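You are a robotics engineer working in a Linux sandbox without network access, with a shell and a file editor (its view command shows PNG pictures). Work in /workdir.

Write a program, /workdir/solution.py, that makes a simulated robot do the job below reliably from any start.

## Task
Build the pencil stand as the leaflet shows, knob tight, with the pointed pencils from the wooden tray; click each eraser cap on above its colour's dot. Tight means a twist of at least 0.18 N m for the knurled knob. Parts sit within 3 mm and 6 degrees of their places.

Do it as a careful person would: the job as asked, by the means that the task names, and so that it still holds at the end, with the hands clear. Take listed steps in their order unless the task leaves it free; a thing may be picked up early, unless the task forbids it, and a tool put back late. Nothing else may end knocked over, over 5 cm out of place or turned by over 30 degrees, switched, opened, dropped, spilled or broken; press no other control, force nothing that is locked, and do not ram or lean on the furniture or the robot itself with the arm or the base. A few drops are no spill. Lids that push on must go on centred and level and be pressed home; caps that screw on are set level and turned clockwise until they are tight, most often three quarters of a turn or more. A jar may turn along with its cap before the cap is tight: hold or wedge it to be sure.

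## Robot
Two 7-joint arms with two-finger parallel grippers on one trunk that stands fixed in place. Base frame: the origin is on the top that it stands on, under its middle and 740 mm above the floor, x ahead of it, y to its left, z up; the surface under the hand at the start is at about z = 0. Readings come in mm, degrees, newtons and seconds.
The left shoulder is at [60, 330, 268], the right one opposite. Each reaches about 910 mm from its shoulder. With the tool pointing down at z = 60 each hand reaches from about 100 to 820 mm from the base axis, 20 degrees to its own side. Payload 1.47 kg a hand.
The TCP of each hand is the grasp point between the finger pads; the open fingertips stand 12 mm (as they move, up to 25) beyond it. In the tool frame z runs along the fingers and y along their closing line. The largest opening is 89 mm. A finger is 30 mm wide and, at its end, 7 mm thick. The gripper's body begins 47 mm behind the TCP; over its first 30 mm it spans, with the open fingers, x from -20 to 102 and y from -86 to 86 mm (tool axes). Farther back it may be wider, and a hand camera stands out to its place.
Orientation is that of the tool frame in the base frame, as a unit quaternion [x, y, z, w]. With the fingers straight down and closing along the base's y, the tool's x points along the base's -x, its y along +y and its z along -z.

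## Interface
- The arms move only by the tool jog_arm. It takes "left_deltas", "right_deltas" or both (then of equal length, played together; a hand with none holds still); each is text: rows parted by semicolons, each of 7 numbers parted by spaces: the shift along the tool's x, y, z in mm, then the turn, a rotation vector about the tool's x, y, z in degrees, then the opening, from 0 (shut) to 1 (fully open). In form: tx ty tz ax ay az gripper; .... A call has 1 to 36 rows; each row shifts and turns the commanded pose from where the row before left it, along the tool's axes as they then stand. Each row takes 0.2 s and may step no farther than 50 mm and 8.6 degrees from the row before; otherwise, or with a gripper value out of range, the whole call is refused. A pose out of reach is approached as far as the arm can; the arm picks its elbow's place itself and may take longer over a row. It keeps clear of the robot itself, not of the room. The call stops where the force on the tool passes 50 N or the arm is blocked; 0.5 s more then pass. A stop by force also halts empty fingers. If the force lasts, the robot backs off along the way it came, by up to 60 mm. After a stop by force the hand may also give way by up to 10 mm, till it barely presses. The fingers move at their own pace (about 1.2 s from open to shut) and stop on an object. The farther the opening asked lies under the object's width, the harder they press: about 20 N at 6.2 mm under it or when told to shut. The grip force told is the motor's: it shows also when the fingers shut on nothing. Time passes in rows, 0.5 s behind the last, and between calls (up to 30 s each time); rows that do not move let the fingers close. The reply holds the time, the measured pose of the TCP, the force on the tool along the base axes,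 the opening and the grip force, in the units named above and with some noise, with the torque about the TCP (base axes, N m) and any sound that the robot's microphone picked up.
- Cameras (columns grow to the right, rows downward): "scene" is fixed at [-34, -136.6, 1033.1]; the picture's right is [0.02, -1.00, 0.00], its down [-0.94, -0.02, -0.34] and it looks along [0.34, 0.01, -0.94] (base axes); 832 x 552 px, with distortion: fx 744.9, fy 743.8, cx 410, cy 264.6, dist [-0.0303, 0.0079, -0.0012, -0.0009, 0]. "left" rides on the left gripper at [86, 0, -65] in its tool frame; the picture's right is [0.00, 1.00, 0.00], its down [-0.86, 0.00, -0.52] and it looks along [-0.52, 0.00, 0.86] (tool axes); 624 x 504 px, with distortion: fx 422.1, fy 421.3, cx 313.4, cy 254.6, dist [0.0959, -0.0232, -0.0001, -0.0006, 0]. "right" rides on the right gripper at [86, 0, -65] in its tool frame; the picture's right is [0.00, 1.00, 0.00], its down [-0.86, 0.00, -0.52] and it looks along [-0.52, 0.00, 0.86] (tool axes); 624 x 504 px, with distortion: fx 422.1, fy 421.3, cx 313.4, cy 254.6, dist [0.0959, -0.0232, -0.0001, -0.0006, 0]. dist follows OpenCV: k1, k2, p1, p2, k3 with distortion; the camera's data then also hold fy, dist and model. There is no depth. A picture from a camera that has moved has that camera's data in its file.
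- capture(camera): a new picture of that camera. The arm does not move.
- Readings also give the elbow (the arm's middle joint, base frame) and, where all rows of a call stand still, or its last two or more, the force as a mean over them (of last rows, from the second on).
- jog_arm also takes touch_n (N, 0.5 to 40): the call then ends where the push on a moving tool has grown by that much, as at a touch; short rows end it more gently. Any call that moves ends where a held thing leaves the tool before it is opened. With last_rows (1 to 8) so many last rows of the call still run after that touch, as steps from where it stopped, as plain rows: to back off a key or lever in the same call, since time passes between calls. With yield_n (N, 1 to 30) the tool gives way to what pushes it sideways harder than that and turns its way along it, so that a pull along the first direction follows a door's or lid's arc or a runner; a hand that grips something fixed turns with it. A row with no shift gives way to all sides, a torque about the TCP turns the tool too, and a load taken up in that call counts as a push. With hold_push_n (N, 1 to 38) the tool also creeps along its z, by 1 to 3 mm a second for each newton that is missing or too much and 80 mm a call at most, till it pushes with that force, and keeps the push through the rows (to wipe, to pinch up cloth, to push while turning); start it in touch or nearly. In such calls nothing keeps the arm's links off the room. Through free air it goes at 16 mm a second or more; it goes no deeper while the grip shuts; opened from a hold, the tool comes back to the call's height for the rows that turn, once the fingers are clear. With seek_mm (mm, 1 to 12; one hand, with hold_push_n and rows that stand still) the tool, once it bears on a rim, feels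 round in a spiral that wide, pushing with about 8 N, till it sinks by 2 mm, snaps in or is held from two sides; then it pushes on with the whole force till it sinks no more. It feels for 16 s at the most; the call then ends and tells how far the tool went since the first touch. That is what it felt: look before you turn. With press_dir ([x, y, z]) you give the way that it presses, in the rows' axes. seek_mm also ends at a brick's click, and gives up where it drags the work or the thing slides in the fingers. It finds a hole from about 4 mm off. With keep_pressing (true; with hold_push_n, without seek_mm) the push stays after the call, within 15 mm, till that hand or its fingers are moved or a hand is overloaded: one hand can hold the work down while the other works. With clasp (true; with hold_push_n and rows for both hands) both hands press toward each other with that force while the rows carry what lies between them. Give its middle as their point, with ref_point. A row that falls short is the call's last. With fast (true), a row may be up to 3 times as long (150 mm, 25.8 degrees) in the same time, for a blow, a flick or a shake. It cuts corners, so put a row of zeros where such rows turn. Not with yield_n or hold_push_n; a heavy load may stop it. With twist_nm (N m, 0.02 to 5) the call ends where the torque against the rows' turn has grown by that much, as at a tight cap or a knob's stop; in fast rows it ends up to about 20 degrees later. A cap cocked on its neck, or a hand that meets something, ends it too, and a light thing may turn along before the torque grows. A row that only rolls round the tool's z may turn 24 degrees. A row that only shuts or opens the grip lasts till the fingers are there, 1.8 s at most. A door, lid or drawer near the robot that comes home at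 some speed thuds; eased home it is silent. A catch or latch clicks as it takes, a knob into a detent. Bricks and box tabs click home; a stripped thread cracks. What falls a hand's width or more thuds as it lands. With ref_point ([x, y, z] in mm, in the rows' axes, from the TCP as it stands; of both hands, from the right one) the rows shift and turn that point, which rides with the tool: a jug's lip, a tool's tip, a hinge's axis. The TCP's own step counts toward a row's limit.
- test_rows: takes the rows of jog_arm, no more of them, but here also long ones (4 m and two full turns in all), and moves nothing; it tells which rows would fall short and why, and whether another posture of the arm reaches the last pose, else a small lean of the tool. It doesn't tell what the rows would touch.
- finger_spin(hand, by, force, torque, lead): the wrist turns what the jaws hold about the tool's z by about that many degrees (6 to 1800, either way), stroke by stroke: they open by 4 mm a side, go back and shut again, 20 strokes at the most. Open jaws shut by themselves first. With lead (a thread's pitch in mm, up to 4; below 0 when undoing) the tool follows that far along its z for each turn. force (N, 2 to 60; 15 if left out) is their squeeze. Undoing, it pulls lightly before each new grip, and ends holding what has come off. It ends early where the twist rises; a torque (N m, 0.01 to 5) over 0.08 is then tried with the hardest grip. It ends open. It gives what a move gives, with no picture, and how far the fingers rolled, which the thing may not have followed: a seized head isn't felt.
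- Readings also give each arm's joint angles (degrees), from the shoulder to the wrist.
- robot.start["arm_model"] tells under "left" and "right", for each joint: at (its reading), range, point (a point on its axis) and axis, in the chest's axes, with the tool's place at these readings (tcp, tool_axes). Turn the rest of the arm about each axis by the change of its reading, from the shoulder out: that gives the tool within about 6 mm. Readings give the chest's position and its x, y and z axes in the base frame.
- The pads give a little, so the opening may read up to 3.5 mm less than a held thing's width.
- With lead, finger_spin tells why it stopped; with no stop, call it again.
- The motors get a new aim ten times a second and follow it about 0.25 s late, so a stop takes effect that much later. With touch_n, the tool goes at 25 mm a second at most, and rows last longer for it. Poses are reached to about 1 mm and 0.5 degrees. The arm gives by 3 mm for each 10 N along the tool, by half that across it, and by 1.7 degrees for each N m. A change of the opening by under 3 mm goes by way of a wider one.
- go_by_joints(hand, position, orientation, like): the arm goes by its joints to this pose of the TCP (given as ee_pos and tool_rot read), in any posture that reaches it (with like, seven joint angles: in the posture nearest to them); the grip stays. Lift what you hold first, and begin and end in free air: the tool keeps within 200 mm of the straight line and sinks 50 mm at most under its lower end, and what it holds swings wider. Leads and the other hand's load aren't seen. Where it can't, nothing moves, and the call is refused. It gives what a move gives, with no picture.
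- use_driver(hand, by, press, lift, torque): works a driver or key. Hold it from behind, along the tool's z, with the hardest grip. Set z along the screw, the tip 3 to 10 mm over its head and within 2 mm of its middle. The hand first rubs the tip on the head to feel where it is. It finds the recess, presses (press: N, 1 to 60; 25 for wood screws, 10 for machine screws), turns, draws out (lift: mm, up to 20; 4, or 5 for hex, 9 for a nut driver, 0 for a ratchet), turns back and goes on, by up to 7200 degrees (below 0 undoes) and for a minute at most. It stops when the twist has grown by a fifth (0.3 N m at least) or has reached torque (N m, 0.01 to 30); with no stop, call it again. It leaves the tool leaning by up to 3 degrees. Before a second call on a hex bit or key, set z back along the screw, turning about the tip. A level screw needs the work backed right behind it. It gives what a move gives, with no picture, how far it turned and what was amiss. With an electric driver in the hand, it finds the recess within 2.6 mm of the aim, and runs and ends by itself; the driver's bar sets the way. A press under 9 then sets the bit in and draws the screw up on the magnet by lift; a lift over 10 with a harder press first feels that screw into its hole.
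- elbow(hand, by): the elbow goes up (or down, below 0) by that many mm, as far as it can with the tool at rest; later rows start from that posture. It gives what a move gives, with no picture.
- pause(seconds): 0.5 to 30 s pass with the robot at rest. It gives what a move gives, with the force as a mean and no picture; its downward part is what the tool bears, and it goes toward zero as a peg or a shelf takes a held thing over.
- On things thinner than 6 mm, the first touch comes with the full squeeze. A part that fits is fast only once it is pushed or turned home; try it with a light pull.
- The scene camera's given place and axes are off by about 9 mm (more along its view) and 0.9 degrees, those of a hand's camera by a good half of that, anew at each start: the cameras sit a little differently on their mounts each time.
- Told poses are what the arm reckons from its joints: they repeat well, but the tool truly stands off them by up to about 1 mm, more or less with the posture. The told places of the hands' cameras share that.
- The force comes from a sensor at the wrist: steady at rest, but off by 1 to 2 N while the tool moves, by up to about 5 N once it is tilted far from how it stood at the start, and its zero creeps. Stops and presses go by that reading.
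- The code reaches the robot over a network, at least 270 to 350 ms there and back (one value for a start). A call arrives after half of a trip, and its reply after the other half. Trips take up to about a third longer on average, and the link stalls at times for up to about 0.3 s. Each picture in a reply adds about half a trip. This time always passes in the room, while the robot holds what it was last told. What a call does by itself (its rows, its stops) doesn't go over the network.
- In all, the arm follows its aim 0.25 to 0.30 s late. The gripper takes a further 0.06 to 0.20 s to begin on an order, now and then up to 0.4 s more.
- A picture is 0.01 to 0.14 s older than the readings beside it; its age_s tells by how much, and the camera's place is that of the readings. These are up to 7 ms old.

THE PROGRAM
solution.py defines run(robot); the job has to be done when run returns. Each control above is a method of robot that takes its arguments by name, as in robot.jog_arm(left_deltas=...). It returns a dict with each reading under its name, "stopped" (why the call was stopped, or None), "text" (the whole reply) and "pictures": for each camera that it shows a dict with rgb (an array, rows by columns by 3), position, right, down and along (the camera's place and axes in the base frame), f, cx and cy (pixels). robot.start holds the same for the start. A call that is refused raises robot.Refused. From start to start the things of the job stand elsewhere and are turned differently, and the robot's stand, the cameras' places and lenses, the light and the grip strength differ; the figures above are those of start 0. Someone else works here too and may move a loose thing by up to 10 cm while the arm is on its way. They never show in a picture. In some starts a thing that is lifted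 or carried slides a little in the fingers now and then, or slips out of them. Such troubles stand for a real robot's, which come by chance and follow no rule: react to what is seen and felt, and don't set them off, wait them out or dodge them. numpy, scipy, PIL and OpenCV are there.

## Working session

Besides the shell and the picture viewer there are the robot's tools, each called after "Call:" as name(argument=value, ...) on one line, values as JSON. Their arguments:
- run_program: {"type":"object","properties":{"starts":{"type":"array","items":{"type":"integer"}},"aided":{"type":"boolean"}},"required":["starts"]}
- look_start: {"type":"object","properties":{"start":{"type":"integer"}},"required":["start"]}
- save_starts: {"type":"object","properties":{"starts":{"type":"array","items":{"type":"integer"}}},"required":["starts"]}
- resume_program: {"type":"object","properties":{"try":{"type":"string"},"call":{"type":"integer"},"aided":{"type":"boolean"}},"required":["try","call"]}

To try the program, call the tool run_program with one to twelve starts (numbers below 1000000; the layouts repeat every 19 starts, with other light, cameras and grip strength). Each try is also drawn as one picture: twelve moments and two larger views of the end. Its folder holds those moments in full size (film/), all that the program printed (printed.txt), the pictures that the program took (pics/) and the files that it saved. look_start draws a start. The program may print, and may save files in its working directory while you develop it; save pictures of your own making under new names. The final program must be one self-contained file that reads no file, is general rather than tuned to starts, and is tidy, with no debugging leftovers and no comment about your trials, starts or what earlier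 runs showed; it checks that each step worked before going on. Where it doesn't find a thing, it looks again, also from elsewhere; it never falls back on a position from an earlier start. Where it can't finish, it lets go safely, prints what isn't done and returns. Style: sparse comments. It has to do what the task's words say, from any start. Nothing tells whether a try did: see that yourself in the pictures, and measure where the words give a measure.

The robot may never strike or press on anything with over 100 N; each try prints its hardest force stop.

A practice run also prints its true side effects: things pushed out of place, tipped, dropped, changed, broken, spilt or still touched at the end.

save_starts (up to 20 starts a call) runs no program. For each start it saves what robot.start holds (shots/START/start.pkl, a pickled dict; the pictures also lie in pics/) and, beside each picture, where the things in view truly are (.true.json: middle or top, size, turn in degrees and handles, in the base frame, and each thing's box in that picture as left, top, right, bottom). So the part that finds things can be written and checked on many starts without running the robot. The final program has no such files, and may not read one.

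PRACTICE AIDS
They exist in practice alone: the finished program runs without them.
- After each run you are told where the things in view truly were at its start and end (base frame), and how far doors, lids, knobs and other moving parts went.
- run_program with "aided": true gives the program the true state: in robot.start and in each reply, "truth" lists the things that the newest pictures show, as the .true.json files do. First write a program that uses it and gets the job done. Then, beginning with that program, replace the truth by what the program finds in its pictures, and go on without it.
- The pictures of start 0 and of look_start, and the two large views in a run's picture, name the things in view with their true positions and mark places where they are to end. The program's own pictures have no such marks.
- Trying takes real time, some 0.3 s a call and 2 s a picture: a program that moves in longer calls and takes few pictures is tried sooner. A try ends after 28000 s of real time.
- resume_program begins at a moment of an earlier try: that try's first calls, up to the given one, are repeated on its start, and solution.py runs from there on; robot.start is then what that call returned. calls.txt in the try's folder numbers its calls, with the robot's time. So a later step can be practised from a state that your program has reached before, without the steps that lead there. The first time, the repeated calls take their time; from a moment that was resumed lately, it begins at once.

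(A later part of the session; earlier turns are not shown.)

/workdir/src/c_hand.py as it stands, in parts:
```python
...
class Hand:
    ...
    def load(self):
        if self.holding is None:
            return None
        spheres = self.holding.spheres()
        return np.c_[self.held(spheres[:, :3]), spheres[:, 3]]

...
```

Call:
run_program(starts=[19000,19001,19002,19003,19004,19005,19006,19008,19010,19011,19012,19013])

```text
start 19000: the program ran to its end; ended at 1381 s after 674 calls; force stops 0; side effects: none; picture: runs/041_start19000/film.png
truly, at the start (base frame, mm): socket disc middle [285.0, 70.0, 14.0], turned -90.0 degrees; brass spacer middle [513.0, 287.0, 13.0], turned 114.0 degrees; guide disc middle [285.0, 210.0, 13.0], turned -90.0 degrees; top collar middle [482.0, -28.0, 10.0], turned -11.0 degrees; pointed pencil middle [325.0, -241.0, 35.0], turned 168.0 degrees; pointed pencil middle [320.0, -272.0, 35.0], turned -12.0 degrees; pointed pencil middle [306.0, -335.0, 35.0], turned 168.0 degrees; pointed pencil middle [298.0, -366.0, 35.0], turned 168.0 degrees; pointed pencil middle [286.0, -429.0, 34.0], turned -12.0 degrees; pointed pencil middle [275.0, -459.0, 35.0], turned 168.0 degrees; knurled knob middle [394.0, 180.0, 13.0], turned 48.0 degrees; eraser cap middle [528.0, 176.0, 13.0], turned 4.0 degrees; eraser cap middle [479.0, 80.0, 23.0], turned 52.0 degrees; eraser cap middle [388.0, 272.0, 13.0], turned 38.0 degrees; eraser cap middle [365.0, 24.0, 13.0], turned 30.0 degrees; blunt pencil middle [308.0, -302.0, 35.0], turned -12.0 degrees
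truly, at the end (base frame, mm): socket disc middle [319.0, -95.0, 28.0], turned -88.0 degrees; brass spacer middle [319.0, -96.0, 55.0], turned 56.0 degrees; guide disc middle [319.0, -95.0, 81.0], turned -88.0 degrees; top collar middle [320.0, -95.0, 104.0], turned -39.0 degrees; pointed pencil middle [280.0, -76.0, 113.0], turned -61.0 degrees; pointed pencil middle [359.0, -116.0, 113.0], turned 150.0 degrees; pointed pencil middle [318.0, -50.0, 113.0], turned -76.0 degrees; pointed pencil middle [319.0, -139.0, 113.0], turned 119.0 degrees; pointed pencil middle [281.0, -118.0, 113.0], turned -30.0 degrees; pointed pencil middle [355.0, -71.0, 113.0], turned 165.0 degrees; knurled knob middle [319.0, -95.0, 126.0], turned 8.0 degrees; small sign middle [319.0, -95.0, 150.0], turned -90.0 degrees; eraser cap middle [317.0, -140.0, 210.0], turned -90.0 degrees; eraser cap middle [361.0, -117.0, 210.0], turned 91.0 degrees; eraser cap middle [352.0, -71.0, 210.0], turned 137.0 degrees; eraser cap middle [317.0, -49.0, 210.0], turned 90.0 degrees
The pencil stand is built.

start 19001: the program ran to its end; ended at 1223 s after 600 calls; force stops 0; side effects: none; picture: runs/041_start19001/film.png
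truly, at the start (base frame, mm): socket disc middle [199.0, -188.0, 14.0], turned -85.0 degrees; brass spacer middle [268.0, -38.0, 13.0], turned 79.0 degrees; guide disc middle [39.0, -147.0, 13.0], turned 23.0 degrees; top collar middle [429.0, -321.0, 10.0], turned 108.0 degrees; pointed pencil middle [288.0, -534.0, 35.0], turned 160.0 degrees; pointed pencil middle [280.0, -565.0, 35.0], turned -20.0 degrees; pointed pencil middle [258.0, -625.0, 35.0], turned 160.0 degrees; pointed pencil middle [246.0, -655.0, 35.0], turned 160.0 degrees; pointed pencil middle [227.0, -716.0, 34.0], turned -20.0 degrees; pointed pencil middle [212.0, -745.0, 35.0], turned 160.0 degrees; knurled knob middle [364.0, 62.0, 13.0], turned 65.0 degrees; small sign middle [320.0, -44.0, 20.0], turned 57.0 degrees; eraser cap middle [543.0, -145.0, 13.0], turned -70.0 degrees; eraser cap middle [552.0, -91.0, 13.0], turned 89.0 degrees; eraser cap middle [384.0, -242.0, 13.0], turned 93.0 degrees; eraser cap middle [483.0, 64.0, 13.0], turned 98.0 degrees
truly, at the end (base frame, mm): socket disc middle [270.0, -345.0, 28.0], turned -150.0 degrees; guide disc middle [270.0, -345.0, 81.0], turned -30.0 degrees; top collar middle [270.0, -345.0, 104.0], turned 108.0 degrees; pointed pencil middle [270.0, -391.0, 113.0], turned 74.0 degrees; pointed pencil middle [232.0, -368.0, 113.0], turned 76.0 degrees; pointed pencil middle [271.0, -300.0, 113.0], turned -76.0 degrees; pointed pencil middle [306.0, -324.0, 113.0], turned -150.0 degrees; pointed pencil middle [234.0, -324.0, 113.0], turned 149.0 degrees; pointed pencil middle [308.0, -368.0, 113.0], turned 165.0 degrees; knurled knob middle [270.0, -345.0, 126.0], turned -3.0 degrees; small sign middle [270.0, -345.0, 150.0],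 turned -90.0 degrees; eraser cap middle [270.0, -393.0, 210.0], turned 88.0 degrees; eraser cap middle [308.0, -370.0, 210.0], turned 90.0 degrees; eraser cap middle [304.0, -325.0, 210.0], turned 91.0 degrees; eraser cap middle [273.0, -299.0, 210.0], turned 90.0 degrees; eraser cap middle [236.0, -325.0, 210.0], turned 91.0 degrees
The pencil stand is built.

start 19002: the program ran to its end; ended at 1302 s after 623 calls; force stops 0; side effects: none; picture: runs/041_start19002/film.png
truly, at the start (base frame, mm): socket disc middle [285.0, 270.0, 14.0], turned -90.0 degrees; brass spacer middle [454.0, -17.0, 13.0], turned -111.0 degrees; guide disc middle [324.0, 418.0, 13.0], turned -166.0 degrees; top collar middle [594.0, 411.0, 10.0], turned -92.0 degrees; pointed pencil middle [267.0, -32.0, 35.0], turned 169.0 degrees; pointed pencil middle [263.0, -64.0, 35.0], turned -11.0 degrees; pointed pencil middle [250.0, -127.0, 35.0], turned 169.0 degrees; pointed pencil middle [242.0, -158.0, 35.0], turned 169.0 degrees; pointed pencil middle [232.0, -221.0, 34.0], turned -11.0 degrees; pointed pencil middle [222.0, -251.0, 35.0], turned 169.0 degrees; knurled knob middle [397.0, -21.0, 13.0], turned 92.0 degrees; eraser cap middle [422.0, 168.0, 13.0], turned 79.0 degrees; eraser cap middle [507.0, 397.0, 13.0], turned -58.0 degrees; eraser cap middle [481.0, 167.0, 13.0], turned -174.0 degrees; eraser cap middle [101.0, 424.0, 13.0], turned 102.0 degrees; eraser cap middle [377.0, 279.0, 13.0], turned 106.0 degrees
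truly, at the end (base frame, mm): socket disc middle [319.0, 105.0, 28.0], turned -31.0 degrees; guide disc middle [319.0, 105.0, 81.0], turned 146.0 degrees; top collar middle [319.0, 105.0, 104.0], turned 179.0 degrees; pointed pencil middle [314.0, 61.0, 113.0], turned 74.0 degrees; pointed pencil middle [278.0, 88.0, 113.0], turned 131.0 degrees; pointed pencil middle [355.0, 79.0, 113.0], turned 134.0 degrees; pointed pencil middle [284.0, 132.0, 113.0], turned 119.0 degrees; pointed pencil middle [325.0, 149.0, 113.0], turned 169.0 degrees; pointed pencil middle [360.0, 123.0, 113.0], turned 166.0 degrees; knurled knob middle [319.0, 105.0, 126.0], turned 81.0 degrees; small sign middle [319.0, 105.0, 150.0], turned -90.0 degrees; eraser cap middle [311.0, 61.0, 210.0], turned 91.0 degrees; eraser cap middle [354.0, 75.0, 210.0], turned -90.0 degrees; eraser cap middle [363.0, 120.0, 210.0], turned -90.0 degrees; eraser cap middle [330.0, 149.0, 210.0], turned -89.0 degrees; eraser cap middle [276.0, 91.0, 210.0], turned 89.0 degrees
The pencil stand is built.

start 19003: the program ran to its end; ended at 1499 s after 757 calls; force stops 0; side effects: none; picture: runs/041_start19003/film.png
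truly, at the start (base frame, mm): socket disc middle [292.0, 375.0, 14.0], turned 177.0 degrees; brass spacer middle [284.0, 282.0, 13.0], turned 16.0 degrees; top collar middle [507.0, 497.0, 10.0], turned 122.0 degrees; pointed pencil middle [346.0, -29.0, 35.0], turned 164.0 degrees; pointed pencil middle [340.0, -60.0, 35.0], turned -16.0 degrees; pointed pencil middle [321.0, -121.0, 35.0], turned 164.0 degrees; pointed pencil middle [311.0, -152.0, 35.0], turned 164.0 degrees; pointed pencil middle [295.0, -214.0, 34.0], turned -16.0 degrees; pointed pencil middle [283.0, -243.0, 35.0], turned 164.0 degrees; knurled knob middle [583.0, 420.0, 13.0], turned 160.0 degrees; small sign middle [247.0, 520.0, 20.0], turned 103.0 degrees; eraser cap middle [315.0, 511.0, 13.0], turned 56.0 degrees; eraser cap middle [456.0, 325.0, 13.0], turned 49.0 degrees; eraser cap middle [384.0, 395.0, 13.0], turned -109.0 degrees; eraser cap middle [527.0, 453.0, 13.0], turned -83.0 degrees; eraser cap middle [452.0, 227.0, 13.0], turned -139.0 degrees
truly, at the end (base frame, mm): socket disc middle [270.0, 155.0, 28.0], turned 90.0 degrees; brass spacer middle [269.0, 155.0, 55.0], turned 33.0 degrees; guide disc middle [270.0, 155.0, 81.0], turned -30.0 degrees; top collar middle [271.0, 155.0, 104.0], turned 106.0 degrees; pointed pencil middle [271.0, 110.0, 113.0], turned 135.0 degrees; pointed pencil middle [270.0, 200.0, 113.0], turned 165.0 degrees; pointed pencil middle [310.0, 176.0, 113.0], turned 164.0 degrees; pointed pencil middle [232.0, 176.0, 113.0], turned 120.0 degrees; pointed pencil middle [308.0, 134.0, 113.0], turned 165.0 degrees; pointed pencil middle [233.0, 131.0, 113.0], turned 125.0 degrees; knurled knob middle [270.0, 155.0, 126.0], turned 90.0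 degrees; small sign middle [270.0, 155.0, 150.0], turned -90.0 degrees; eraser cap middle [271.0, 109.0, 210.0], turned 89.0 degrees; eraser cap middle [308.0, 135.0, 210.0], turned -91.0 degrees; eraser cap middle [312.0, 175.0, 210.0], turned -91.0 degrees; eraser cap middle [269.0, 201.0, 210.0], turned -89.0 degrees
The pencil stand is built.

start 19004: the program ran to its end; ended at 1286 s after 628 calls; force stops 0; side effects: none; picture: runs/041_start19004/film.png
truly, at the start (base frame, mm): socket disc middle [288.0, 55.0, 14.0], turned -90.0 degrees; brass spacer middle [175.0, 2.0, 13.0], turned 110.0 degrees; guide disc middle [116.0, 179.0, 13.0], turned 75.0 degrees; top collar middle [474.0, -92.0, 10.0], turned -86.0 degrees; pointed pencil middle [334.0, -254.0, 35.0], turned 176.0 degrees; pointed pencil middle [334.0, -286.0, 35.0], turned -4.0 degrees; pointed pencil middle [329.0, -350.0, 35.0], turned 176.0 degrees; pointed pencil middle [325.0, -382.0, 35.0], turned 176.0 degrees; pointed pencil middle [323.0, -446.0, 34.0], turned -4.0 degrees; pointed pencil middle [317.0, -477.0, 35.0], turned 176.0 degrees; knurled knob middle [569.0, 233.0, 13.0], turned -69.0 degrees; small sign middle [319.0, 308.0, 20.0], turned -177.0 degrees; eraser cap middle [433.0, -54.0, 13.0], turned -128.0 degrees; eraser cap middle [410.0, 194.0, 13.0], turned 162.0 degrees; eraser cap middle [176.0, -101.0, 13.0], turned -120.0 degrees; eraser cap middle [117.0, 83.0, 13.0], turned -180.0 degrees
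truly, at the end (base frame, mm): socket disc middle [320.0, -95.0, 28.0], turned -90.0 degrees; guide disc middle [320.0, -95.0, 81.0], turned 150.0 degrees; top collar middle [320.0, -94.0, 104.0], turned -41.0 degrees; pointed pencil middle [320.0, -138.0, 113.0], turned 120.0 degrees; pointed pencil middle [283.0, -71.0, 113.0], turned -60.0 degrees; pointed pencil middle [357.0, -116.0, 113.0], turned 151.0 degrees; pointed pencil middle [321.0, -50.0, 113.0], turned -74.0 degrees; pointed pencil middle [358.0, -72.0, 113.0], turned 165.0 degrees; pointed pencil middle [283.0, -116.0, 113.0], turned -31.0 degrees; knurled knob middle [320.0, -95.0, 126.0], turned -133.0 degrees; small sign middle [320.0, -95.0, 150.0], turned -90.0 degrees; eraser cap middle [321.0, -137.0, 210.0], turned -89.0 degrees; eraser cap middle [357.0, -114.0, 210.0], turned 92.0 degrees; eraser cap middle [358.0, -70.0, 210.0], turned -88.0 degrees; eraser cap middle [323.0, -49.0, 210.0], turned -89.0 degrees; eraser cap middle [284.0, -69.0, 210.0], turned 91.0 degrees
The pencil stand is built.

start 19005: the program ran to its end; ended at 1317 s after 660 calls; force stops 0; side effects: none; picture: runs/041_start19005/film.png
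truly, at the start (base frame, mm): socket disc middle [147.0, 143.0, 14.0], turned 82.0 degrees; brass spacer middle [265.0, 115.0, 13.0], turned -177.0 degrees; guide disc middle [182.0, 369.0, 13.0], turned 179.0 degrees; top collar middle [568.0, 385.0, 10.0], turned 119.0 degrees; pointed pencil middle [213.0, -168.0, 35.0], turned -150.0 degrees; pointed pencil middle [231.0, -195.0, 35.0], turned 30.0 degrees; pointed pencil middle [262.0, -251.0, 35.0], turned -150.0 degrees; pointed pencil middle [277.0, -279.0, 35.0], turned -150.0 degrees; pointed pencil middle [311.0, -333.0, 34.0], turned 30.0 degrees; pointed pencil middle [323.0, -363.0, 35.0], turned -150.0 degrees; knurled knob middle [421.0, 165.0, 13.0], turned -10.0 degrees; small sign middle [287.0, 315.0, 20.0], turned 146.0 degrees; eraser cap middle [461.0, -130.0, 13.0], turned -139.0 degrees; eraser cap middle [543.0, 262.0, 13.0], turned 47.0 degrees; eraser cap middle [517.0, -146.0, 13.0], turned 23.0 degrees; eraser cap middle [505.0, 3.0, 13.0], turned -134.0 degrees
truly, at the end (base frame, mm): socket disc middle [320.0, 5.0, 28.0], turned 90.0 degrees; guide disc middle [320.0, 5.0, 81.0], turned 90.0 degrees; top collar middle [320.0, 5.0, 104.0], turned 74.0 degrees; pointed pencil middle [283.0, -16.0, 113.0], turned 29.0 degrees; pointed pencil middle [319.0, -39.0, 113.0], turned 120.0 degrees; pointed pencil middle [282.0, 28.0, 113.0], turned 105.0 degrees; pointed pencil middle [359.0, 27.0, 113.0], turned 179.0 degrees; pointed pencil middle [319.0, 49.0, 113.0], turned -1.0 degrees; pointed pencil middle [360.0, -18.0, 113.0], turned 162.0 degrees; knurled knob middle [320.0, 5.0, 126.0], turned -73.0 degrees; small sign middle [320.0, 5.0, 150.0], turned 90.0 degrees;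 eraser cap middle [317.0, -39.0, 210.0], turned -90.0 degrees; eraser cap middle [362.0, -18.0, 210.0], turned 89.0 degrees; eraser cap middle [361.0, 27.0, 210.0], turned 90.0 degrees; eraser cap middle [318.0, 50.0, 210.0], turned -90.0 degrees; eraser cap middle [282.0, 29.0, 210.0], turned 91.0 degrees
The pencil stand is built.

start 19006: the program ran to its end; ended at 1262 s after 608 calls; force stops 0; side effects: none; picture: runs/041_start19006/film.png
truly, at the start (base frame, mm): socket disc middle [223.0, 276.0, 14.0], turned -159.0 degrees; brass spacer middle [484.0, 111.0, 13.0], turned -161.0 degrees; guide disc middle [186.0, 439.0, 13.0], turned 113.0 degrees; top collar middle [351.0, 259.0, 10.0], turned 145.0 degrees; pointed pencil middle [331.0, -44.0, 35.0], turned 174.0 degrees; pointed pencil middle [330.0, -76.0, 35.0], turned -6.0 degrees; pointed pencil middle [323.0, -140.0, 35.0], turned 174.0 degrees; pointed pencil middle [319.0, -171.0, 35.0], turned 174.0 degrees; pointed pencil middle [314.0, -235.0, 34.0], turned -6.0 degrees; pointed pencil middle [307.0, -267.0, 35.0], turned 174.0 degrees; knurled knob middle [396.0, 317.0, 13.0], turned -105.0 degrees; small sign middle [463.0, 494.0, 20.0], turned -28.0 degrees; eraser cap middle [564.0, 329.0, 13.0], turned -105.0 degrees; eraser cap middle [412.0, 426.0, 13.0], turned 162.0 degrees; eraser cap middle [606.0, 331.0, 13.0], turned 29.0 degrees; eraser cap middle [429.0, 25.0, 13.0], turned -73.0 degrees
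truly, at the end (base frame, mm): socket disc middle [320.0, 105.0, 28.0], turned -90.0 degrees; guide disc middle [320.0, 105.0, 81.0], turned 30.0 degrees; top collar middle [320.0, 105.0, 104.0], turned 144.0 degrees; pointed pencil middle [322.0, 149.0, 113.0], turned 59.0 degrees; pointed pencil middle [357.0, 127.0, 113.0], turned 165.0 degrees; pointed pencil middle [358.0, 81.0, 113.0], turned 103.0 degrees; pointed pencil middle [321.0, 62.0, 113.0], turned 104.0 degrees; pointed pencil middle [283.0, 126.0, 113.0], turned 88.0 degrees; pointed pencil middle [282.0, 82.0, 113.0], turned 89.0 degrees; knurled knob middle [320.0, 105.0, 126.0], turned -170.0 degrees; small sign middle [320.0, 105.0, 150.0], turned -90.0 degrees; eraser cap middle [322.0, 63.0, 210.0], turned -89.0 degrees; eraser cap middle [359.0, 80.0, 210.0], turned 89.0 degrees; eraser cap middle [355.0, 128.0, 210.0], turned -90.0 degrees; eraser cap middle [325.0, 149.0, 210.0], turned -90.0 degrees; eraser cap middle [283.0, 126.0, 210.0], turned 90.0 degrees
The pencil stand is built.

start 19008: the program ran to its end; ended at 1311 s after 635 calls; force stops 0; side effects: none; picture: runs/041_start19008/film.png
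truly, at the start (base frame, mm): socket disc middle [295.0, 56.0, 14.0], turned -88.0 degrees; brass spacer middle [180.0, -89.0, 13.0], turned 112.0 degrees; guide disc middle [292.0, 259.0, 13.0], turned -96.0 degrees; top collar middle [628.0, 189.0, 10.0], turned -173.0 degrees; pointed pencil middle [272.0, -250.0, 35.0], turned 171.0 degrees; pointed pencil middle [270.0, -282.0, 35.0], turned -9.0 degrees; pointed pencil middle [260.0, -345.0, 35.0], turned 171.0 degrees; pointed pencil middle [254.0, -376.0, 35.0], turned 171.0 degrees; pointed pencil middle [246.0, -440.0, 34.0], turned -9.0 degrees; pointed pencil middle [238.0, -471.0, 35.0], turned 171.0 degrees; knurled knob middle [486.0, -133.0, 13.0], turned -154.0 degrees; small sign middle [132.0, 189.0, 20.0], turned 68.0 degrees; eraser cap middle [546.0, 181.0, 13.0], turned 109.0 degrees; eraser cap middle [413.0, 139.0, 13.0], turned -155.0 degrees; eraser cap middle [528.0, 287.0, 13.0], turned -127.0 degrees; eraser cap middle [436.0, -10.0, 13.0], turned 24.0 degrees
truly, at the end (base frame, mm): socket disc middle [320.0, -95.0, 28.0], turned -90.0 degrees; guide disc middle [320.0, -95.0, 81.0], turned -150.0 degrees; top collar middle [320.0, -96.0, 104.0], turned 52.0 degrees; pointed pencil middle [281.0, -116.0, 113.0], turned -31.0 degrees; pointed pencil middle [319.0, -140.0, 113.0], turned 119.0 degrees; pointed pencil middle [283.0, -71.0, 113.0], turned -60.0 degrees; pointed pencil middle [357.0, -116.0, 113.0], turned 149.0 degrees; pointed pencil middle [321.0, -51.0, 113.0], turned -76.0 degrees; pointed pencil middle [358.0, -71.0, 113.0], turned 166.0 degrees; knurled knob middle [320.0, -95.0, 126.0], turned 173.0 degrees; small sign middle [320.0, -95.0, 150.0], turned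 90.0 degrees; eraser cap middle [319.0, -142.0, 210.0], turned 92.0 degrees; eraser cap middle [356.0, -115.0, 210.0], turned 89.0 degrees; eraser cap middle [357.0, -69.0, 210.0], turned -90.0 degrees; eraser cap middle [322.0, -52.0, 210.0], turned 89.0 degrees; eraser cap middle [283.0, -68.0, 210.0], turned 90.0 degrees
The pencil stand is built.

start 19010: the program ran to its end; ended at 1338 s after 642 calls; force stops 0; side effects: none; picture: runs/041_start19010/film.png
truly, at the start (base frame, mm): socket disc middle [290.0, 61.0, 14.0], turned -89.0 degrees; brass spacer middle [482.0, -96.0, 13.0], turned 153.0 degrees; top collar middle [564.0, 222.0, 10.0], turned 84.0 degrees; pointed pencil middle [266.0, -294.0, 35.0], turned -161.0 degrees; pointed pencil middle [279.0, -324.0, 35.0], turned 19.0 degrees; pointed pencil middle [299.0, -384.0, 35.0], turned -161.0 degrees; pointed pencil middle [308.0, -415.0, 35.0], turned -161.0 degrees; pointed pencil middle [331.0, -475.0, 34.0], turned 19.0 degrees; pointed pencil middle [338.0, -506.0, 35.0], turned -161.0 degrees; knurled knob middle [355.0, 170.0, 13.0], turned 102.0 degrees; small sign middle [560.0, 328.0, 20.0], turned 102.0 degrees; eraser cap middle [429.0, -158.0, 13.0], turned 116.0 degrees; eraser cap middle [285.0, 156.0, 13.0], turned -168.0 degrees; eraser cap middle [546.0, 146.0, 13.0], turned -75.0 degrees; eraser cap middle [360.0, -221.0, 13.0], turned 170.0 degrees; eraser cap middle [386.0, 17.0, 13.0], turned -15.0 degrees
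truly, at the end (base frame, mm): socket disc middle [320.0, -95.0, 28.0], turned -90.0 degrees; guide disc middle [320.0, -95.0, 81.0], turned -30.0 degrees; top collar middle [319.0, -95.0, 104.0], turned 38.0 degrees; pointed pencil middle [321.0, -138.0, 113.0], turned 120.0 degrees; pointed pencil middle [357.0, -116.0, 113.0], turned 149.0 degrees; pointed pencil middle [283.0, -72.0, 113.0], turned -60.0 degrees; pointed pencil middle [282.0, -116.0, 113.0], turned -31.0 degrees; pointed pencil middle [359.0, -73.0, 113.0], turned 165.0 degrees; pointed pencil middle [318.0, -51.0, 113.0], turned -122.0 degrees; knurled knob middle [320.0, -95.0, 126.0], turned 48.0 degrees; small sign middle [320.0, -95.0, 150.0], turned 90.0 degrees; eraser cap middle [322.0, -137.0, 210.0], turned 89.0 degrees; eraser cap middle [355.0, -115.0, 210.0], turned 91.0 degrees; eraser cap middle [361.0, -72.0, 210.0], turned -89.0 degrees; eraser cap middle [317.0, -51.0, 210.0], turned 94.0 degrees; eraser cap middle [284.0, -70.0, 210.0], turned -91.0 degrees
The pencil stand is built.

start 19011: the program ran to its end; ended at 1194 s after 595 calls; force stops 0; side effects: none; picture: runs/041_start19011/film.png
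truly, at the start (base frame, mm): socket disc middle [217.0, 369.0, 14.0], turned -9.0 degrees; brass spacer middle [466.0, 615.0, 13.0], turned 3.0 degrees; guide disc middle [62.0, 539.0, 13.0], turned -82.0 degrees; top collar middle [595.0, 447.0, 10.0], turned 132.0 degrees; pointed pencil middle [335.0, 46.0, 35.0], turned 170.0 degrees; pointed pencil middle [331.0, 14.0, 35.0], turned -10.0 degrees; pointed pencil middle [319.0, -49.0, 35.0], turned 170.0 degrees; pointed pencil middle [312.0, -80.0, 35.0], turned 170.0 degrees; pointed pencil middle [303.0, -143.0, 34.0], turned -10.0 degrees; pointed pencil middle [293.0, -174.0, 35.0], turned 170.0 degrees; knurled knob middle [551.0, 533.0, 13.0], turned 98.0 degrees; small sign middle [408.0, 172.0, 20.0], turned 170.0 degrees; eraser cap middle [490.0, 414.0, 13.0], turned 79.0 degrees; eraser cap middle [466.0, 548.0, 13.0], turned -173.0 degrees; eraser cap middle [307.0, 453.0, 13.0], turned 56.0 degrees; eraser cap middle [143.0, 215.0, 13.0], turned 131.0 degrees
truly, at the end (base frame, mm): guide disc middle [270.0, 205.0, 81.0], turned 150.0 degrees; top collar middle [270.0, 205.0, 104.0], turned 11.0 degrees; pointed pencil middle [233.0, 182.0, 113.0], turned 119.0 degrees; pointed pencil middle [310.0, 184.0, 113.0], turned 76.0 degrees; pointed pencil middle [232.0, 225.0, 113.0], turned 117.0 degrees; pointed pencil middle [270.0, 248.0, 113.0], turned 149.0 degrees; pointed pencil middle [307.0, 227.0, 113.0], turned 150.0 degrees; pointed pencil middle [272.0, 160.0, 113.0], turned 134.0 degrees; knurled knob middle [270.0, 205.0, 126.0], turned 15.0 degrees; small sign middle [270.0, 205.0, 150.0], turned 90.0 degrees; eraser cap middle [275.0, 158.0, 210.0], turned -89.0 degrees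; eraser cap middle [313.0, 184.0, 210.0], turned 91.0 degrees; eraser cap middle [307.0, 226.0, 210.0], turned 90.0 degrees; eraser cap middle [270.0, 246.0, 210.0], turned -88.0 degrees; eraser cap middle [234.0, 224.0, 210.0], turned -90.0 degrees; eraser cap middle [234.0, 181.0, 210.0], turned 92.0 degrees
The pencil stand is built.

start 19012: the program ran to its end; ended at 1401 s after 671 calls; force stops 0; side effects: sm leaflet was pushed out of place; picture: runs/041_start19012/film.png
truly, at the start (base frame, mm): socket disc middle [219.0, 372.0, 14.0], turned 177.0 degrees; brass spacer middle [652.0, 489.0, 13.0], turned 152.0 degrees; guide disc middle [285.0, 510.0, 13.0], turned -90.0 degrees; top collar middle [441.0, 232.0, 10.0], turned 16.0 degrees; pointed pencil middle [289.0, 34.0, 35.0], turned 153.0 degrees; pointed pencil middle [276.0, 5.0, 35.0], turned -27.0 degrees; pointed pencil middle [247.0, -52.0, 35.0], turned 153.0 degrees; pointed pencil middle [231.0, -80.0, 35.0], turned 153.0 degrees; pointed pencil middle [204.0, -138.0, 34.0], turned -27.0 degrees; pointed pencil middle [187.0, -165.0, 35.0], turned 153.0 degrees; knurled knob middle [483.0, 163.0, 13.0], turned 124.0 degrees; small sign middle [116.0, 509.0, 20.0], turned -152.0 degrees; eraser cap middle [422.0, 418.0, 13.0], turned -118.0 degrees; eraser cap middle [509.0, 590.0, 13.0], turned -162.0 degrees; eraser cap middle [348.0, 328.0, 13.0], turned -164.0 degrees; eraser cap middle [168.0, 481.0, 13.0], turned 37.0 degrees
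truly, at the end (base frame, mm): socket disc middle [320.0, 205.0, 28.0], turned 150.0 degrees; guide disc middle [320.0, 205.0, 81.0], turned -150.0 degrees; top collar middle [320.0, 205.0, 104.0], turned 2.0 degrees; pointed pencil middle [320.0, 247.0, 113.0], turned 149.0 degrees; pointed pencil middle [321.0, 159.0, 113.0], turned 74.0 degrees; pointed pencil middle [358.0, 225.0, 113.0], turned 89.0 degrees; pointed pencil middle [283.0, 183.0, 113.0], turned 150.0 degrees; pointed pencil middle [281.0, 226.0, 113.0], turned 74.0 degrees; pointed pencil middle [357.0, 183.0, 113.0], turned 149.0 degrees; knurled knob middle [320.0, 205.0, 126.0], turned 85.0 degrees; small sign middle [320.0, 205.0, 150.0], turned 90.0 degrees; eraser cap middle [321.0, 158.0, 210.0], turned -90.0 degrees; eraser cap middle [354.0, 184.0, 210.0], turned 91.0 degrees; eraser cap middle [359.0, 224.0, 210.0], turned 90.0 degrees; eraser cap middle [320.0, 244.0, 210.0], turned -91.0 degrees; eraser cap middle [280.0, 226.0, 210.0], turned -65.0 degrees
The pencil stand is built.

start 19013: the program ran to its end; ended at 1308 s after 650 calls; force stops 0; side effects: none; picture: runs/041_start19013/film.png
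truly, at the start (base frame, mm): socket disc middle [203.0, 314.0, 14.0], turned -97.0 degrees; brass spacer middle [407.0, 118.0, 13.0], turned 125.0 degrees; guide disc middle [227.0, 495.0, 13.0], turned -98.0 degrees; top collar middle [345.0, 410.0, 10.0], turned 90.0 degrees; pointed pencil middle [213.0, 0.0, 35.0], turned -175.0 degrees; pointed pencil middle [217.0, -32.0, 35.0], turned 5.0 degrees; pointed pencil middle [222.0, -95.0, 35.0], turned -175.0 degrees; pointed pencil middle [223.0, -127.0, 35.0], turned -175.0 degrees; pointed pencil middle [231.0, -191.0, 34.0], turned 5.0 degrees; pointed pencil middle [229.0, -223.0, 35.0], turned -175.0 degrees; knurled knob middle [346.0, 17.0, 13.0], turned -89.0 degrees; small sign middle [340.0, 343.0, 20.0], turned 157.0 degrees; eraser cap middle [379.0, 494.0, 13.0], turned 50.0 degrees; eraser cap middle [317.0, 454.0, 13.0], turned -131.0 degrees; eraser cap middle [565.0, 428.0, 13.0], turned 126.0 degrees; eraser cap middle [403.0, 536.0, 13.0], turned 65.0 degrees
truly, at the end (base frame, mm): socket disc middle [270.0, 155.0, 28.0], turned -150.0 degrees; guide disc middle [270.0, 155.0, 81.0], turned 150.0 degrees; top collar middle [270.0, 154.0, 104.0], turned 91.0 degrees; pointed pencil middle [234.0, 178.0, 113.0], turned 135.0 degrees; pointed pencil middle [272.0, 200.0, 113.0], turned 166.0 degrees; pointed pencil middle [309.0, 176.0, 113.0], turned 149.0 degrees; pointed pencil middle [232.0, 132.0, 113.0], turned 135.0 degrees; pointed pencil middle [309.0, 133.0, 113.0], turned 135.0 degrees; pointed pencil middle [269.0, 112.0, 113.0], turned 122.0 degrees; knurled knob middle [270.0, 155.0, 126.0], turned -103.0 degrees; small sign middle [270.0, 155.0, 150.0], turned 90.0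 degrees; eraser cap middle [267.0, 114.0, 210.0], turned 90.0 degrees; eraser cap middle [310.0, 134.0, 210.0], turned -68.0 degrees; eraser cap middle [311.0, 176.0, 210.0], turned 115.0 degrees; eraser cap middle [274.0, 202.0, 210.0], turned 91.0 degrees; eraser cap middle [235.0, 178.0, 210.0], turned -65.0 degrees
The pencil stand is built.
```

View /workdir/runs/041_start19012/film.png

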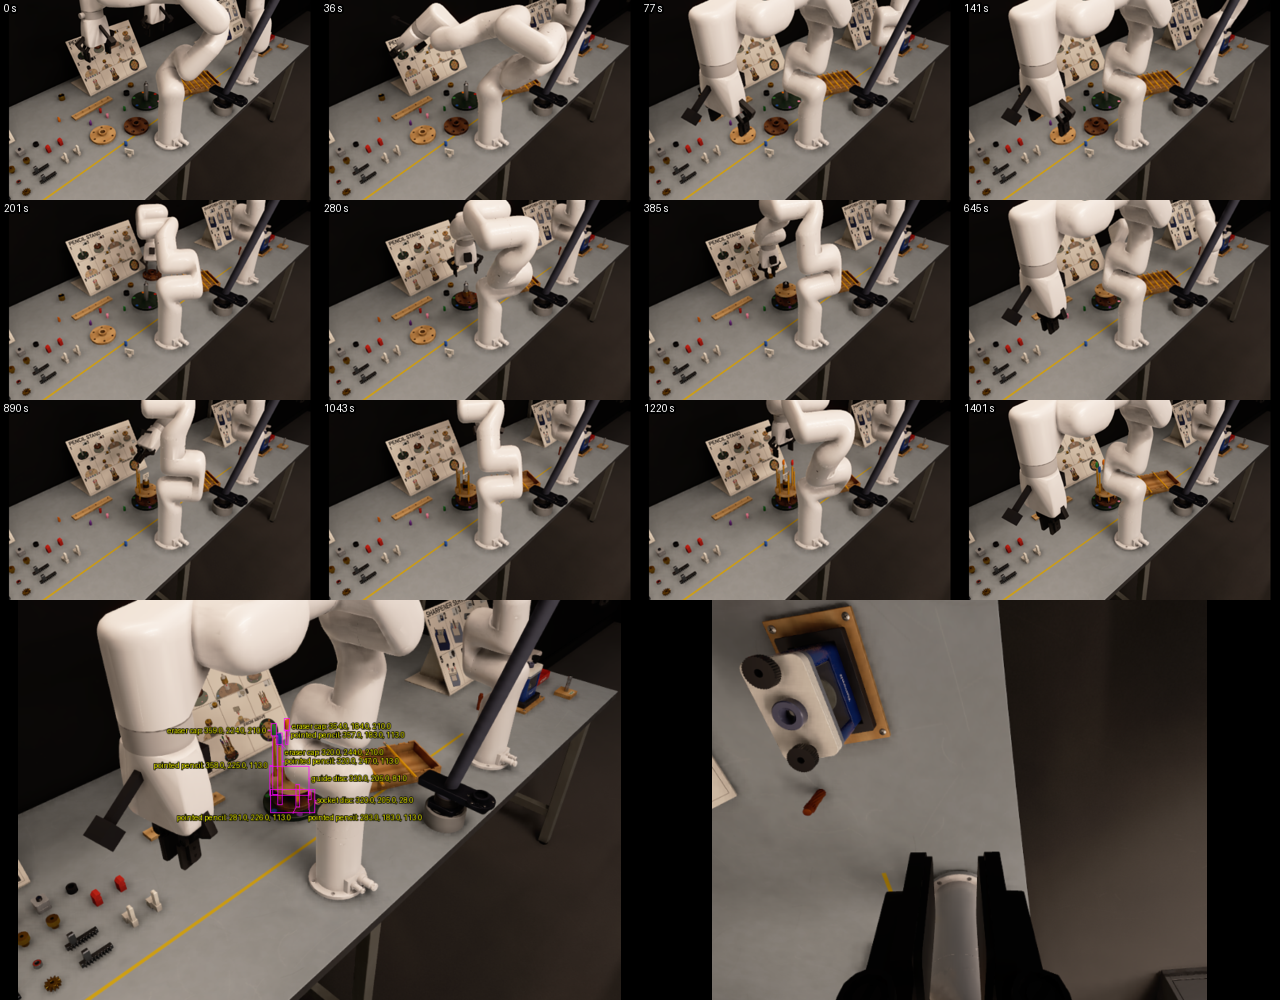

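```bash
cd /workdir && python3 - <<'E'
import cv2,glob,numpy as np,os
fs=sorted(glob.glob('/workdir/runs/041_start19012/film/*.png'))
ims=[]
for f in fs:
    a=cv2.imread(f)[0:170,380:630]; a=cv2.resize((255*(a/255.)**0.7).astype(np.uint8),None,fx=1.4,fy=1.4); cv2.putText(a,os.path.basename(f),(3,230),0,0.5,(0,255,255),1); ims.append(a)
cv2.imwrite('/workdir/tmp/a.png',np.vstack([np.hstack(ims[k:k+4]) for k in (0,4,8)]))
E
```

```text
(no output)
```

View /workdir/tmp/a.png

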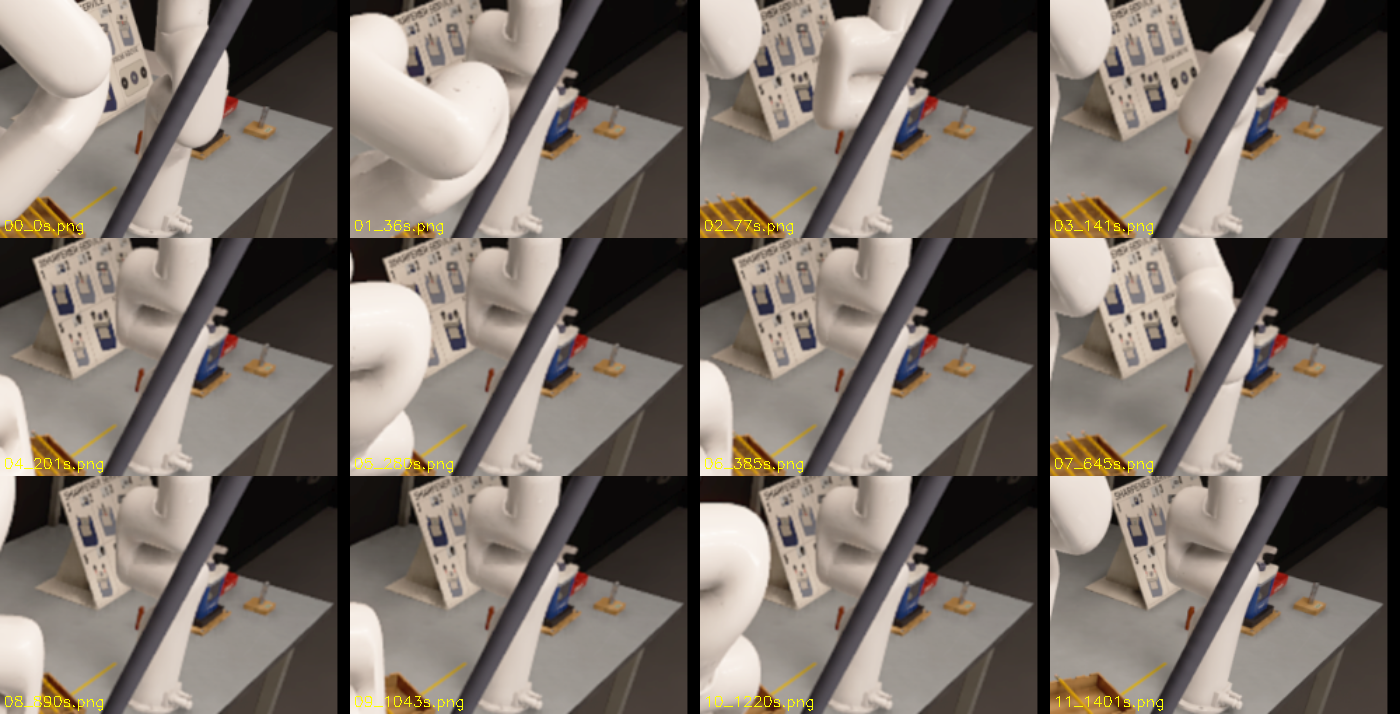

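```bash
cd /workdir && cat > tmp/pl.py <<'E'
import glob,json,os,sys
d='/workdir/runs/'+sys.argv[1]; t0,t1=map(float,sys.argv[2:4])
calls=[l.split() for l in open(d+'/calls.txt')]
caps=[c for c in calls if c[3]=='capture']
ps=sorted(glob.glob(d+'/pics/*.json'),key=lambda f:int(os.path.basename(f).split('_')[0]))[3:]
prev=0
for c,p in zip(caps,ps):
    if t0<=float(c[1])<=t1:
        j=json.load(open(p)); between=' '.join('%s%.1f'%(x[3][0],float(x[1])-float(calls[int(x[0])-2][1])) for x in calls[prev:int(c[0])-2])
        print(between,'=>',c[0],c[1],os.path.basename(p)[:-5],[round(v) for v in j['position']],[round(v,1) for v in j['along']])
    prev=int(c[0])
E
python3 tmp/pl.py 041_start19012 600 890
```

```text
j1.2 j1.2 j2.7 j2.1 j1.9 j1.3 => 243 602.2 283_left [319, 96, 252] [0.0, 0.8, -0.6]
g2.4 g2.9 g2.2 g3.0 g2.3 g2.1 => 251 618.9 292_right [422, 177, 305] [-0.4, 0.1, -0.9]
g2.9 => 254 623.7 295_right [373, 296, 305] [-0.2, -0.4, -0.9]
g5.9 => 257 631.4 298_right [297, 99, 286] [-0.1, -0.2, -1.0]
j3.0 g3.4 => 261 639.5 302_right [364, -2, 220] [-0.2, 0.1, -1.0]
j1.5 j2.2 j1.9 j1.5 => 267 648.5 309_right [363, -4, 217] [-0.2, 0.1, -1.0]
g1.9 g2.8 g2.4 g2.3 => 273 659.7 315_right [431, 184, 284] [-0.8, 0.5, -0.2]
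j1.5 j1.0 j3.5 j1.1 j8.0 j4.1 j1.6 j1.3 => 283 683.7 326_right [432, 184, 230] [-0.8, 0.5, -0.2]
j3.4 g2.0 g2.1 => 288 693.0 331_right [291, -9, 286] [-0.2, -0.2, -1.0]
j3.1 g2.2 => 292 700.0 335_right [429, -143, 118] [-0.8, 0.4, -0.4]
j1.7 j2.2 j1.9 j1.5 => 298 709.1 341_right [424, -143, 115] [-0.8, 0.4, -0.4]
g3.1 g2.6 => 302 716.6 345_right [381, 215, 403] [-0.4, 0.2, -0.9]
j1.4 j1.0 j6.4 j1.7 g3.1 g2.6 j5.3 j1.7 j1.5 j3.1 g2.0 => 315 748.2 359_right [289, -6, 284] [-0.2, -0.2, -1.0]
j3.5 g2.1 => 319 755.6 364_right [429, -142, 117] [-0.8, 0.4, -0.4]
j1.6 j2.1 j1.9 j1.5 => 325 764.4 370_right [427, -142, 116] [-0.8, 0.4, -0.4]
g2.6 g2.2 g2.1 => 330 773.2 375_right [381, 214, 403] [-0.4, 0.2, -0.9]
j1.3 j1.0 j3.7 j1.1 j8.3 j1.5 j1.0 j8.1 j4.2 j1.7 g2.5 g3.1 j4.9 j1.5 j1.7 g3.3 g3.1 g2.1 j3.1 g2.4 g2.8 g2.9 => 354 840.3 400_left [200, -94, 286] [0.2, 0.2, -1.0]
j4.1 g3.3 => 358 849.4 405_left [429, -143, 118] [-0.8, 0.4, -0.4]
j1.6 j2.0 j2.0 j1.6 => 364 858.3 411_left [428, -142, 118] [-0.8, 0.4, -0.4]
g2.9 g2.1 g1.4 => 369 866.5 416_left [359, 202, 404] [-0.0, 0.4, -0.9]
```

```bash
cd /workdir && python3 - <<'E'
import json,numpy as np,cv2
j=json.load(open('runs/041_start19012/pics/000_scene.json')); print(j['position'])
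K=np.array([[j['f'],0,j['cx']],[0,j['fy'],j['cy']],[0,0,1]])
def at(u,v,z):
    s=400/552; p=np.array([[[(u-(640-832*s)/2)/s,v/s]]],float); x,y=cv2.undistortPoints(p,K,np.array(j['dist'],float))[0,0]
    d=np.array(j['right'])*x+np.array(j['down'])*y+np.array(j['along']); o=np.array(j['position']); return (o+d*(z-o[2])/d[2]).round()
print('front left',at(433,100,0),at(449,96,0),'top left',at(403.6,13,215),at(423,2,215),'back left',at(389,84,0),at(406,80,0),'front right',at(380+148/1.4,84/1.4,0))
E
grep -n "LEAFLET_" src/d_view.py src/e_parts.py | head -4; awk '$1>=338 && $1<=352 {printf "%s %s %s; ",$1,$2,substr($4,1,3)}' runs/041_start19012/calls.txt
```

```text
[-462.4, 974.7, 839.4]
front left [ 409. -567.    0.] [ 385. -633.    0.] top left [ 666. -719.  215.] [ 692. -886.  215.] back left [ 602. -569.    0.] [ 576. -642.    0.] front right [  454. -1028.     0.]
src/e_parts.py:186:LEAFLET_WIDTH, LEAFLET_HEIGHT, LEAFLET_SLOPE = 423.0, 308.0, 57.0
src/e_parts.py:191:    rise = vec(np.cos(np.radians(LEAFLET_SLOPE)), 0, np.sin(np.radians(LEAFLET_SLOPE)))
src/e_parts.py:192:    across, half = vec(0, 1, 0), LEAFLET_WIDTH / 2
338 799.2 jog; 339 803.4 jog; 340 805.1 jog; 341 807.6 go_; 342 810.7 go_; 343 815.6 jog; 344 817.1 jog; 345 818.8 jog; 346 822.1 go_; 347 825.2 go_; 348 827.3 go_; 349 830.4 jog; 350 832.8 go_; 351 835.6 go_; 352 838.5 go_; 
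```

```bash
cd /workdir && cat > solution.py <<'E'
def run(robot):
    r=robot.pause(seconds=0.5)
    print(r['right_ee_pos'],r['right_joint angles'])
    robot.capture(camera='scene'); robot.capture(camera='right')
E
```

```text
(no output)
```

Call:
resume_program(try="041_start19012", call=346)

```text
start 19012: the program ran to its end; ended at 825 s after 3 calls; force stops 0; side effects: none; picture: runs/042_start19012/film.png
truly, at the start (base frame, mm): socket disc middle [219.0, 372.0, 14.0], turned 177.0 degrees; brass spacer middle [652.0, 489.0, 13.0], turned 152.0 degrees; guide disc middle [285.0, 510.0, 13.0], turned -90.0 degrees; top collar middle [441.0, 232.0, 10.0], turned 16.0 degrees; pointed pencil middle [289.0, 34.0, 35.0], turned 153.0 degrees; pointed pencil middle [276.0, 5.0, 35.0], turned -27.0 degrees; pointed pencil middle [247.0, -52.0, 35.0], turned 153.0 degrees; pointed pencil middle [231.0, -80.0, 35.0], turned 153.0 degrees; pointed pencil middle [204.0, -138.0, 34.0], turned -27.0 degrees; pointed pencil middle [187.0, -165.0, 35.0], turned 153.0 degrees; knurled knob middle [483.0, 163.0, 13.0], turned 124.0 degrees; small sign middle [116.0, 509.0, 20.0], turned -152.0 degrees; eraser cap middle [422.0, 418.0, 13.0], turned -118.0 degrees; eraser cap middle [509.0, 590.0, 13.0], turned -162.0 degrees; eraser cap middle [348.0, 328.0, 13.0], turned -164.0 degrees; eraser cap middle [168.0, 481.0, 13.0], turned 37.0 degrees
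truly, at the end (base frame, mm): socket disc middle [320.0, 205.0, 28.0], turned 150.0 degrees; brass spacer middle [321.0, 205.0, 55.0], turned 112.0 degrees; guide disc middle [320.0, 205.0, 81.0], turned -150.0 degrees; top collar middle [320.0, 205.0, 104.0], turned 2.0 degrees; pointed pencil middle [321.0, 248.0, 113.0], turned 150.0 degrees; pointed pencil middle [276.0, 5.0, 35.0], turned -27.0 degrees; pointed pencil middle [247.0, -51.0, 35.0], turned -30.0 degrees; pointed pencil middle [231.0, -80.0, 35.0], turned 153.0 degrees; pointed pencil middle [204.0, -138.0, 34.0], turned -26.0 degrees; pointed pencil middle [186.0, -165.0, 35.0], turned 64.0 degrees; knurled knob middle [320.0, 205.0, 126.0], turned 85.0 degrees; eraser cap middle [422.0, 418.0, 13.0], turned -118.0 degrees; eraser cap middle [509.0, 590.0, 13.0], turned -162.0 degrees; eraser cap middle [348.0, 328.0, 13.0], turned -164.0 degrees; eraser cap middle [168.0, 481.0, 13.0], turned 37.0 degrees; eraser cap middle [384.0, 504.0, 13.0], turned -56.0 degrees
[409.7, -282.9, 148.8] [11.9, 3.4, -13.6, 126.4, 15.5, 76.2, 21.1]
```

Call:
resume_program(try="041_start19012", call=347)

```text
start 19012: the program ran to its end; ended at 828 s after 3 calls; force stops 0; side effects: sm leaflet was pushed out of place; picture: runs/043_start19012/film.png
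truly, at the start (base frame, mm): socket disc middle [219.0, 372.0, 14.0], turned 177.0 degrees; brass spacer middle [652.0, 489.0, 13.0], turned 152.0 degrees; guide disc middle [285.0, 510.0, 13.0], turned -90.0 degrees; top collar middle [441.0, 232.0, 10.0], turned 16.0 degrees; pointed pencil middle [289.0, 34.0, 35.0], turned 153.0 degrees; pointed pencil middle [276.0, 5.0, 35.0], turned -27.0 degrees; pointed pencil middle [247.0, -52.0, 35.0], turned 153.0 degrees; pointed pencil middle [231.0, -80.0, 35.0], turned 153.0 degrees; pointed pencil middle [204.0, -138.0, 34.0], turned -27.0 degrees; pointed pencil middle [187.0, -165.0, 35.0], turned 153.0 degrees; knurled knob middle [483.0, 163.0, 13.0], turned 124.0 degrees; small sign middle [116.0, 509.0, 20.0], turned -152.0 degrees; eraser cap middle [422.0, 418.0, 13.0], turned -118.0 degrees; eraser cap middle [509.0, 590.0, 13.0], turned -162.0 degrees; eraser cap middle [348.0, 328.0, 13.0], turned -164.0 degrees; eraser cap middle [168.0, 481.0, 13.0], turned 37.0 degrees
truly, at the end (base frame, mm): socket disc middle [320.0, 205.0, 28.0], turned 150.0 degrees; brass spacer middle [321.0, 205.0, 55.0], turned 112.0 degrees; guide disc middle [320.0, 205.0, 81.0], turned -150.0 degrees; top collar middle [320.0, 205.0, 104.0], turned 2.0 degrees; pointed pencil middle [321.0, 248.0, 113.0], turned 150.0 degrees; pointed pencil middle [276.0, 5.0, 35.0], turned -27.0 degrees; pointed pencil middle [247.0, -51.0, 35.0], turned -30.0 degrees; pointed pencil middle [231.0, -80.0, 35.0], turned 153.0 degrees; pointed pencil middle [204.0, -138.0, 34.0], turned -26.0 degrees; pointed pencil middle [186.0, -165.0, 35.0], turned 64.0 degrees; knurled knob middle [320.0, 205.0, 126.0], turned 85.0 degrees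; eraser cap middle [422.0, 418.0, 13.0], turned -118.0 degrees; eraser cap middle [509.0, 590.0, 13.0], turned -162.0 degrees; eraser cap middle [348.0, 328.0, 13.0], turned -164.0 degrees; eraser cap middle [168.0, 481.0, 13.0], turned 37.0 degrees; eraser cap middle [384.0, 504.0, 13.0], turned -56.0 degrees
[334.2, -614.7, 267.2] [-39.0, -5.3, -11.5, 114.8, 7.5, 83.3, 11.0]
```

```bash
cd /workdir && cp final_v2.py solution.py; python3 - <<'E'
import cv2,glob,numpy as np,json
rows=[]
for d in ('042','043'):
    s=sorted(glob.glob(f'/workdir/runs/{d}_start19012/pics/*scene.png'))[-1]; r=sorted(glob.glob(f'/workdir/runs/{d}_start19012/pics/*right.png'))[-1]
    j=json.load(open(r[:-3]+'json')); print(r,j['position'],j['along'],j['right'])
    a=cv2.resize(cv2.imread(s)[0:252,450:832],None,fx=2,fy=2); rows.append(np.hstack([a,cv2.imread(r)]))
cv2.imwrite('/workdir/tmp/a.png',(255*(np.vstack(rows)/255.)**0.7).astype(np.uint8))
E
```

```text
/workdir/runs/042_start19012/pics/396_right.png [502.4, -338.0, 163.2] [-0.7417, 0.446, -0.501] [-0.5057, -0.8625, -0.0192]
/workdir/runs/043_start19012/pics/398_right.png [375.5, -706.7, 307.5] [-0.2558, 0.669, -0.6978] [-0.8934, -0.4395, -0.0938]
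```

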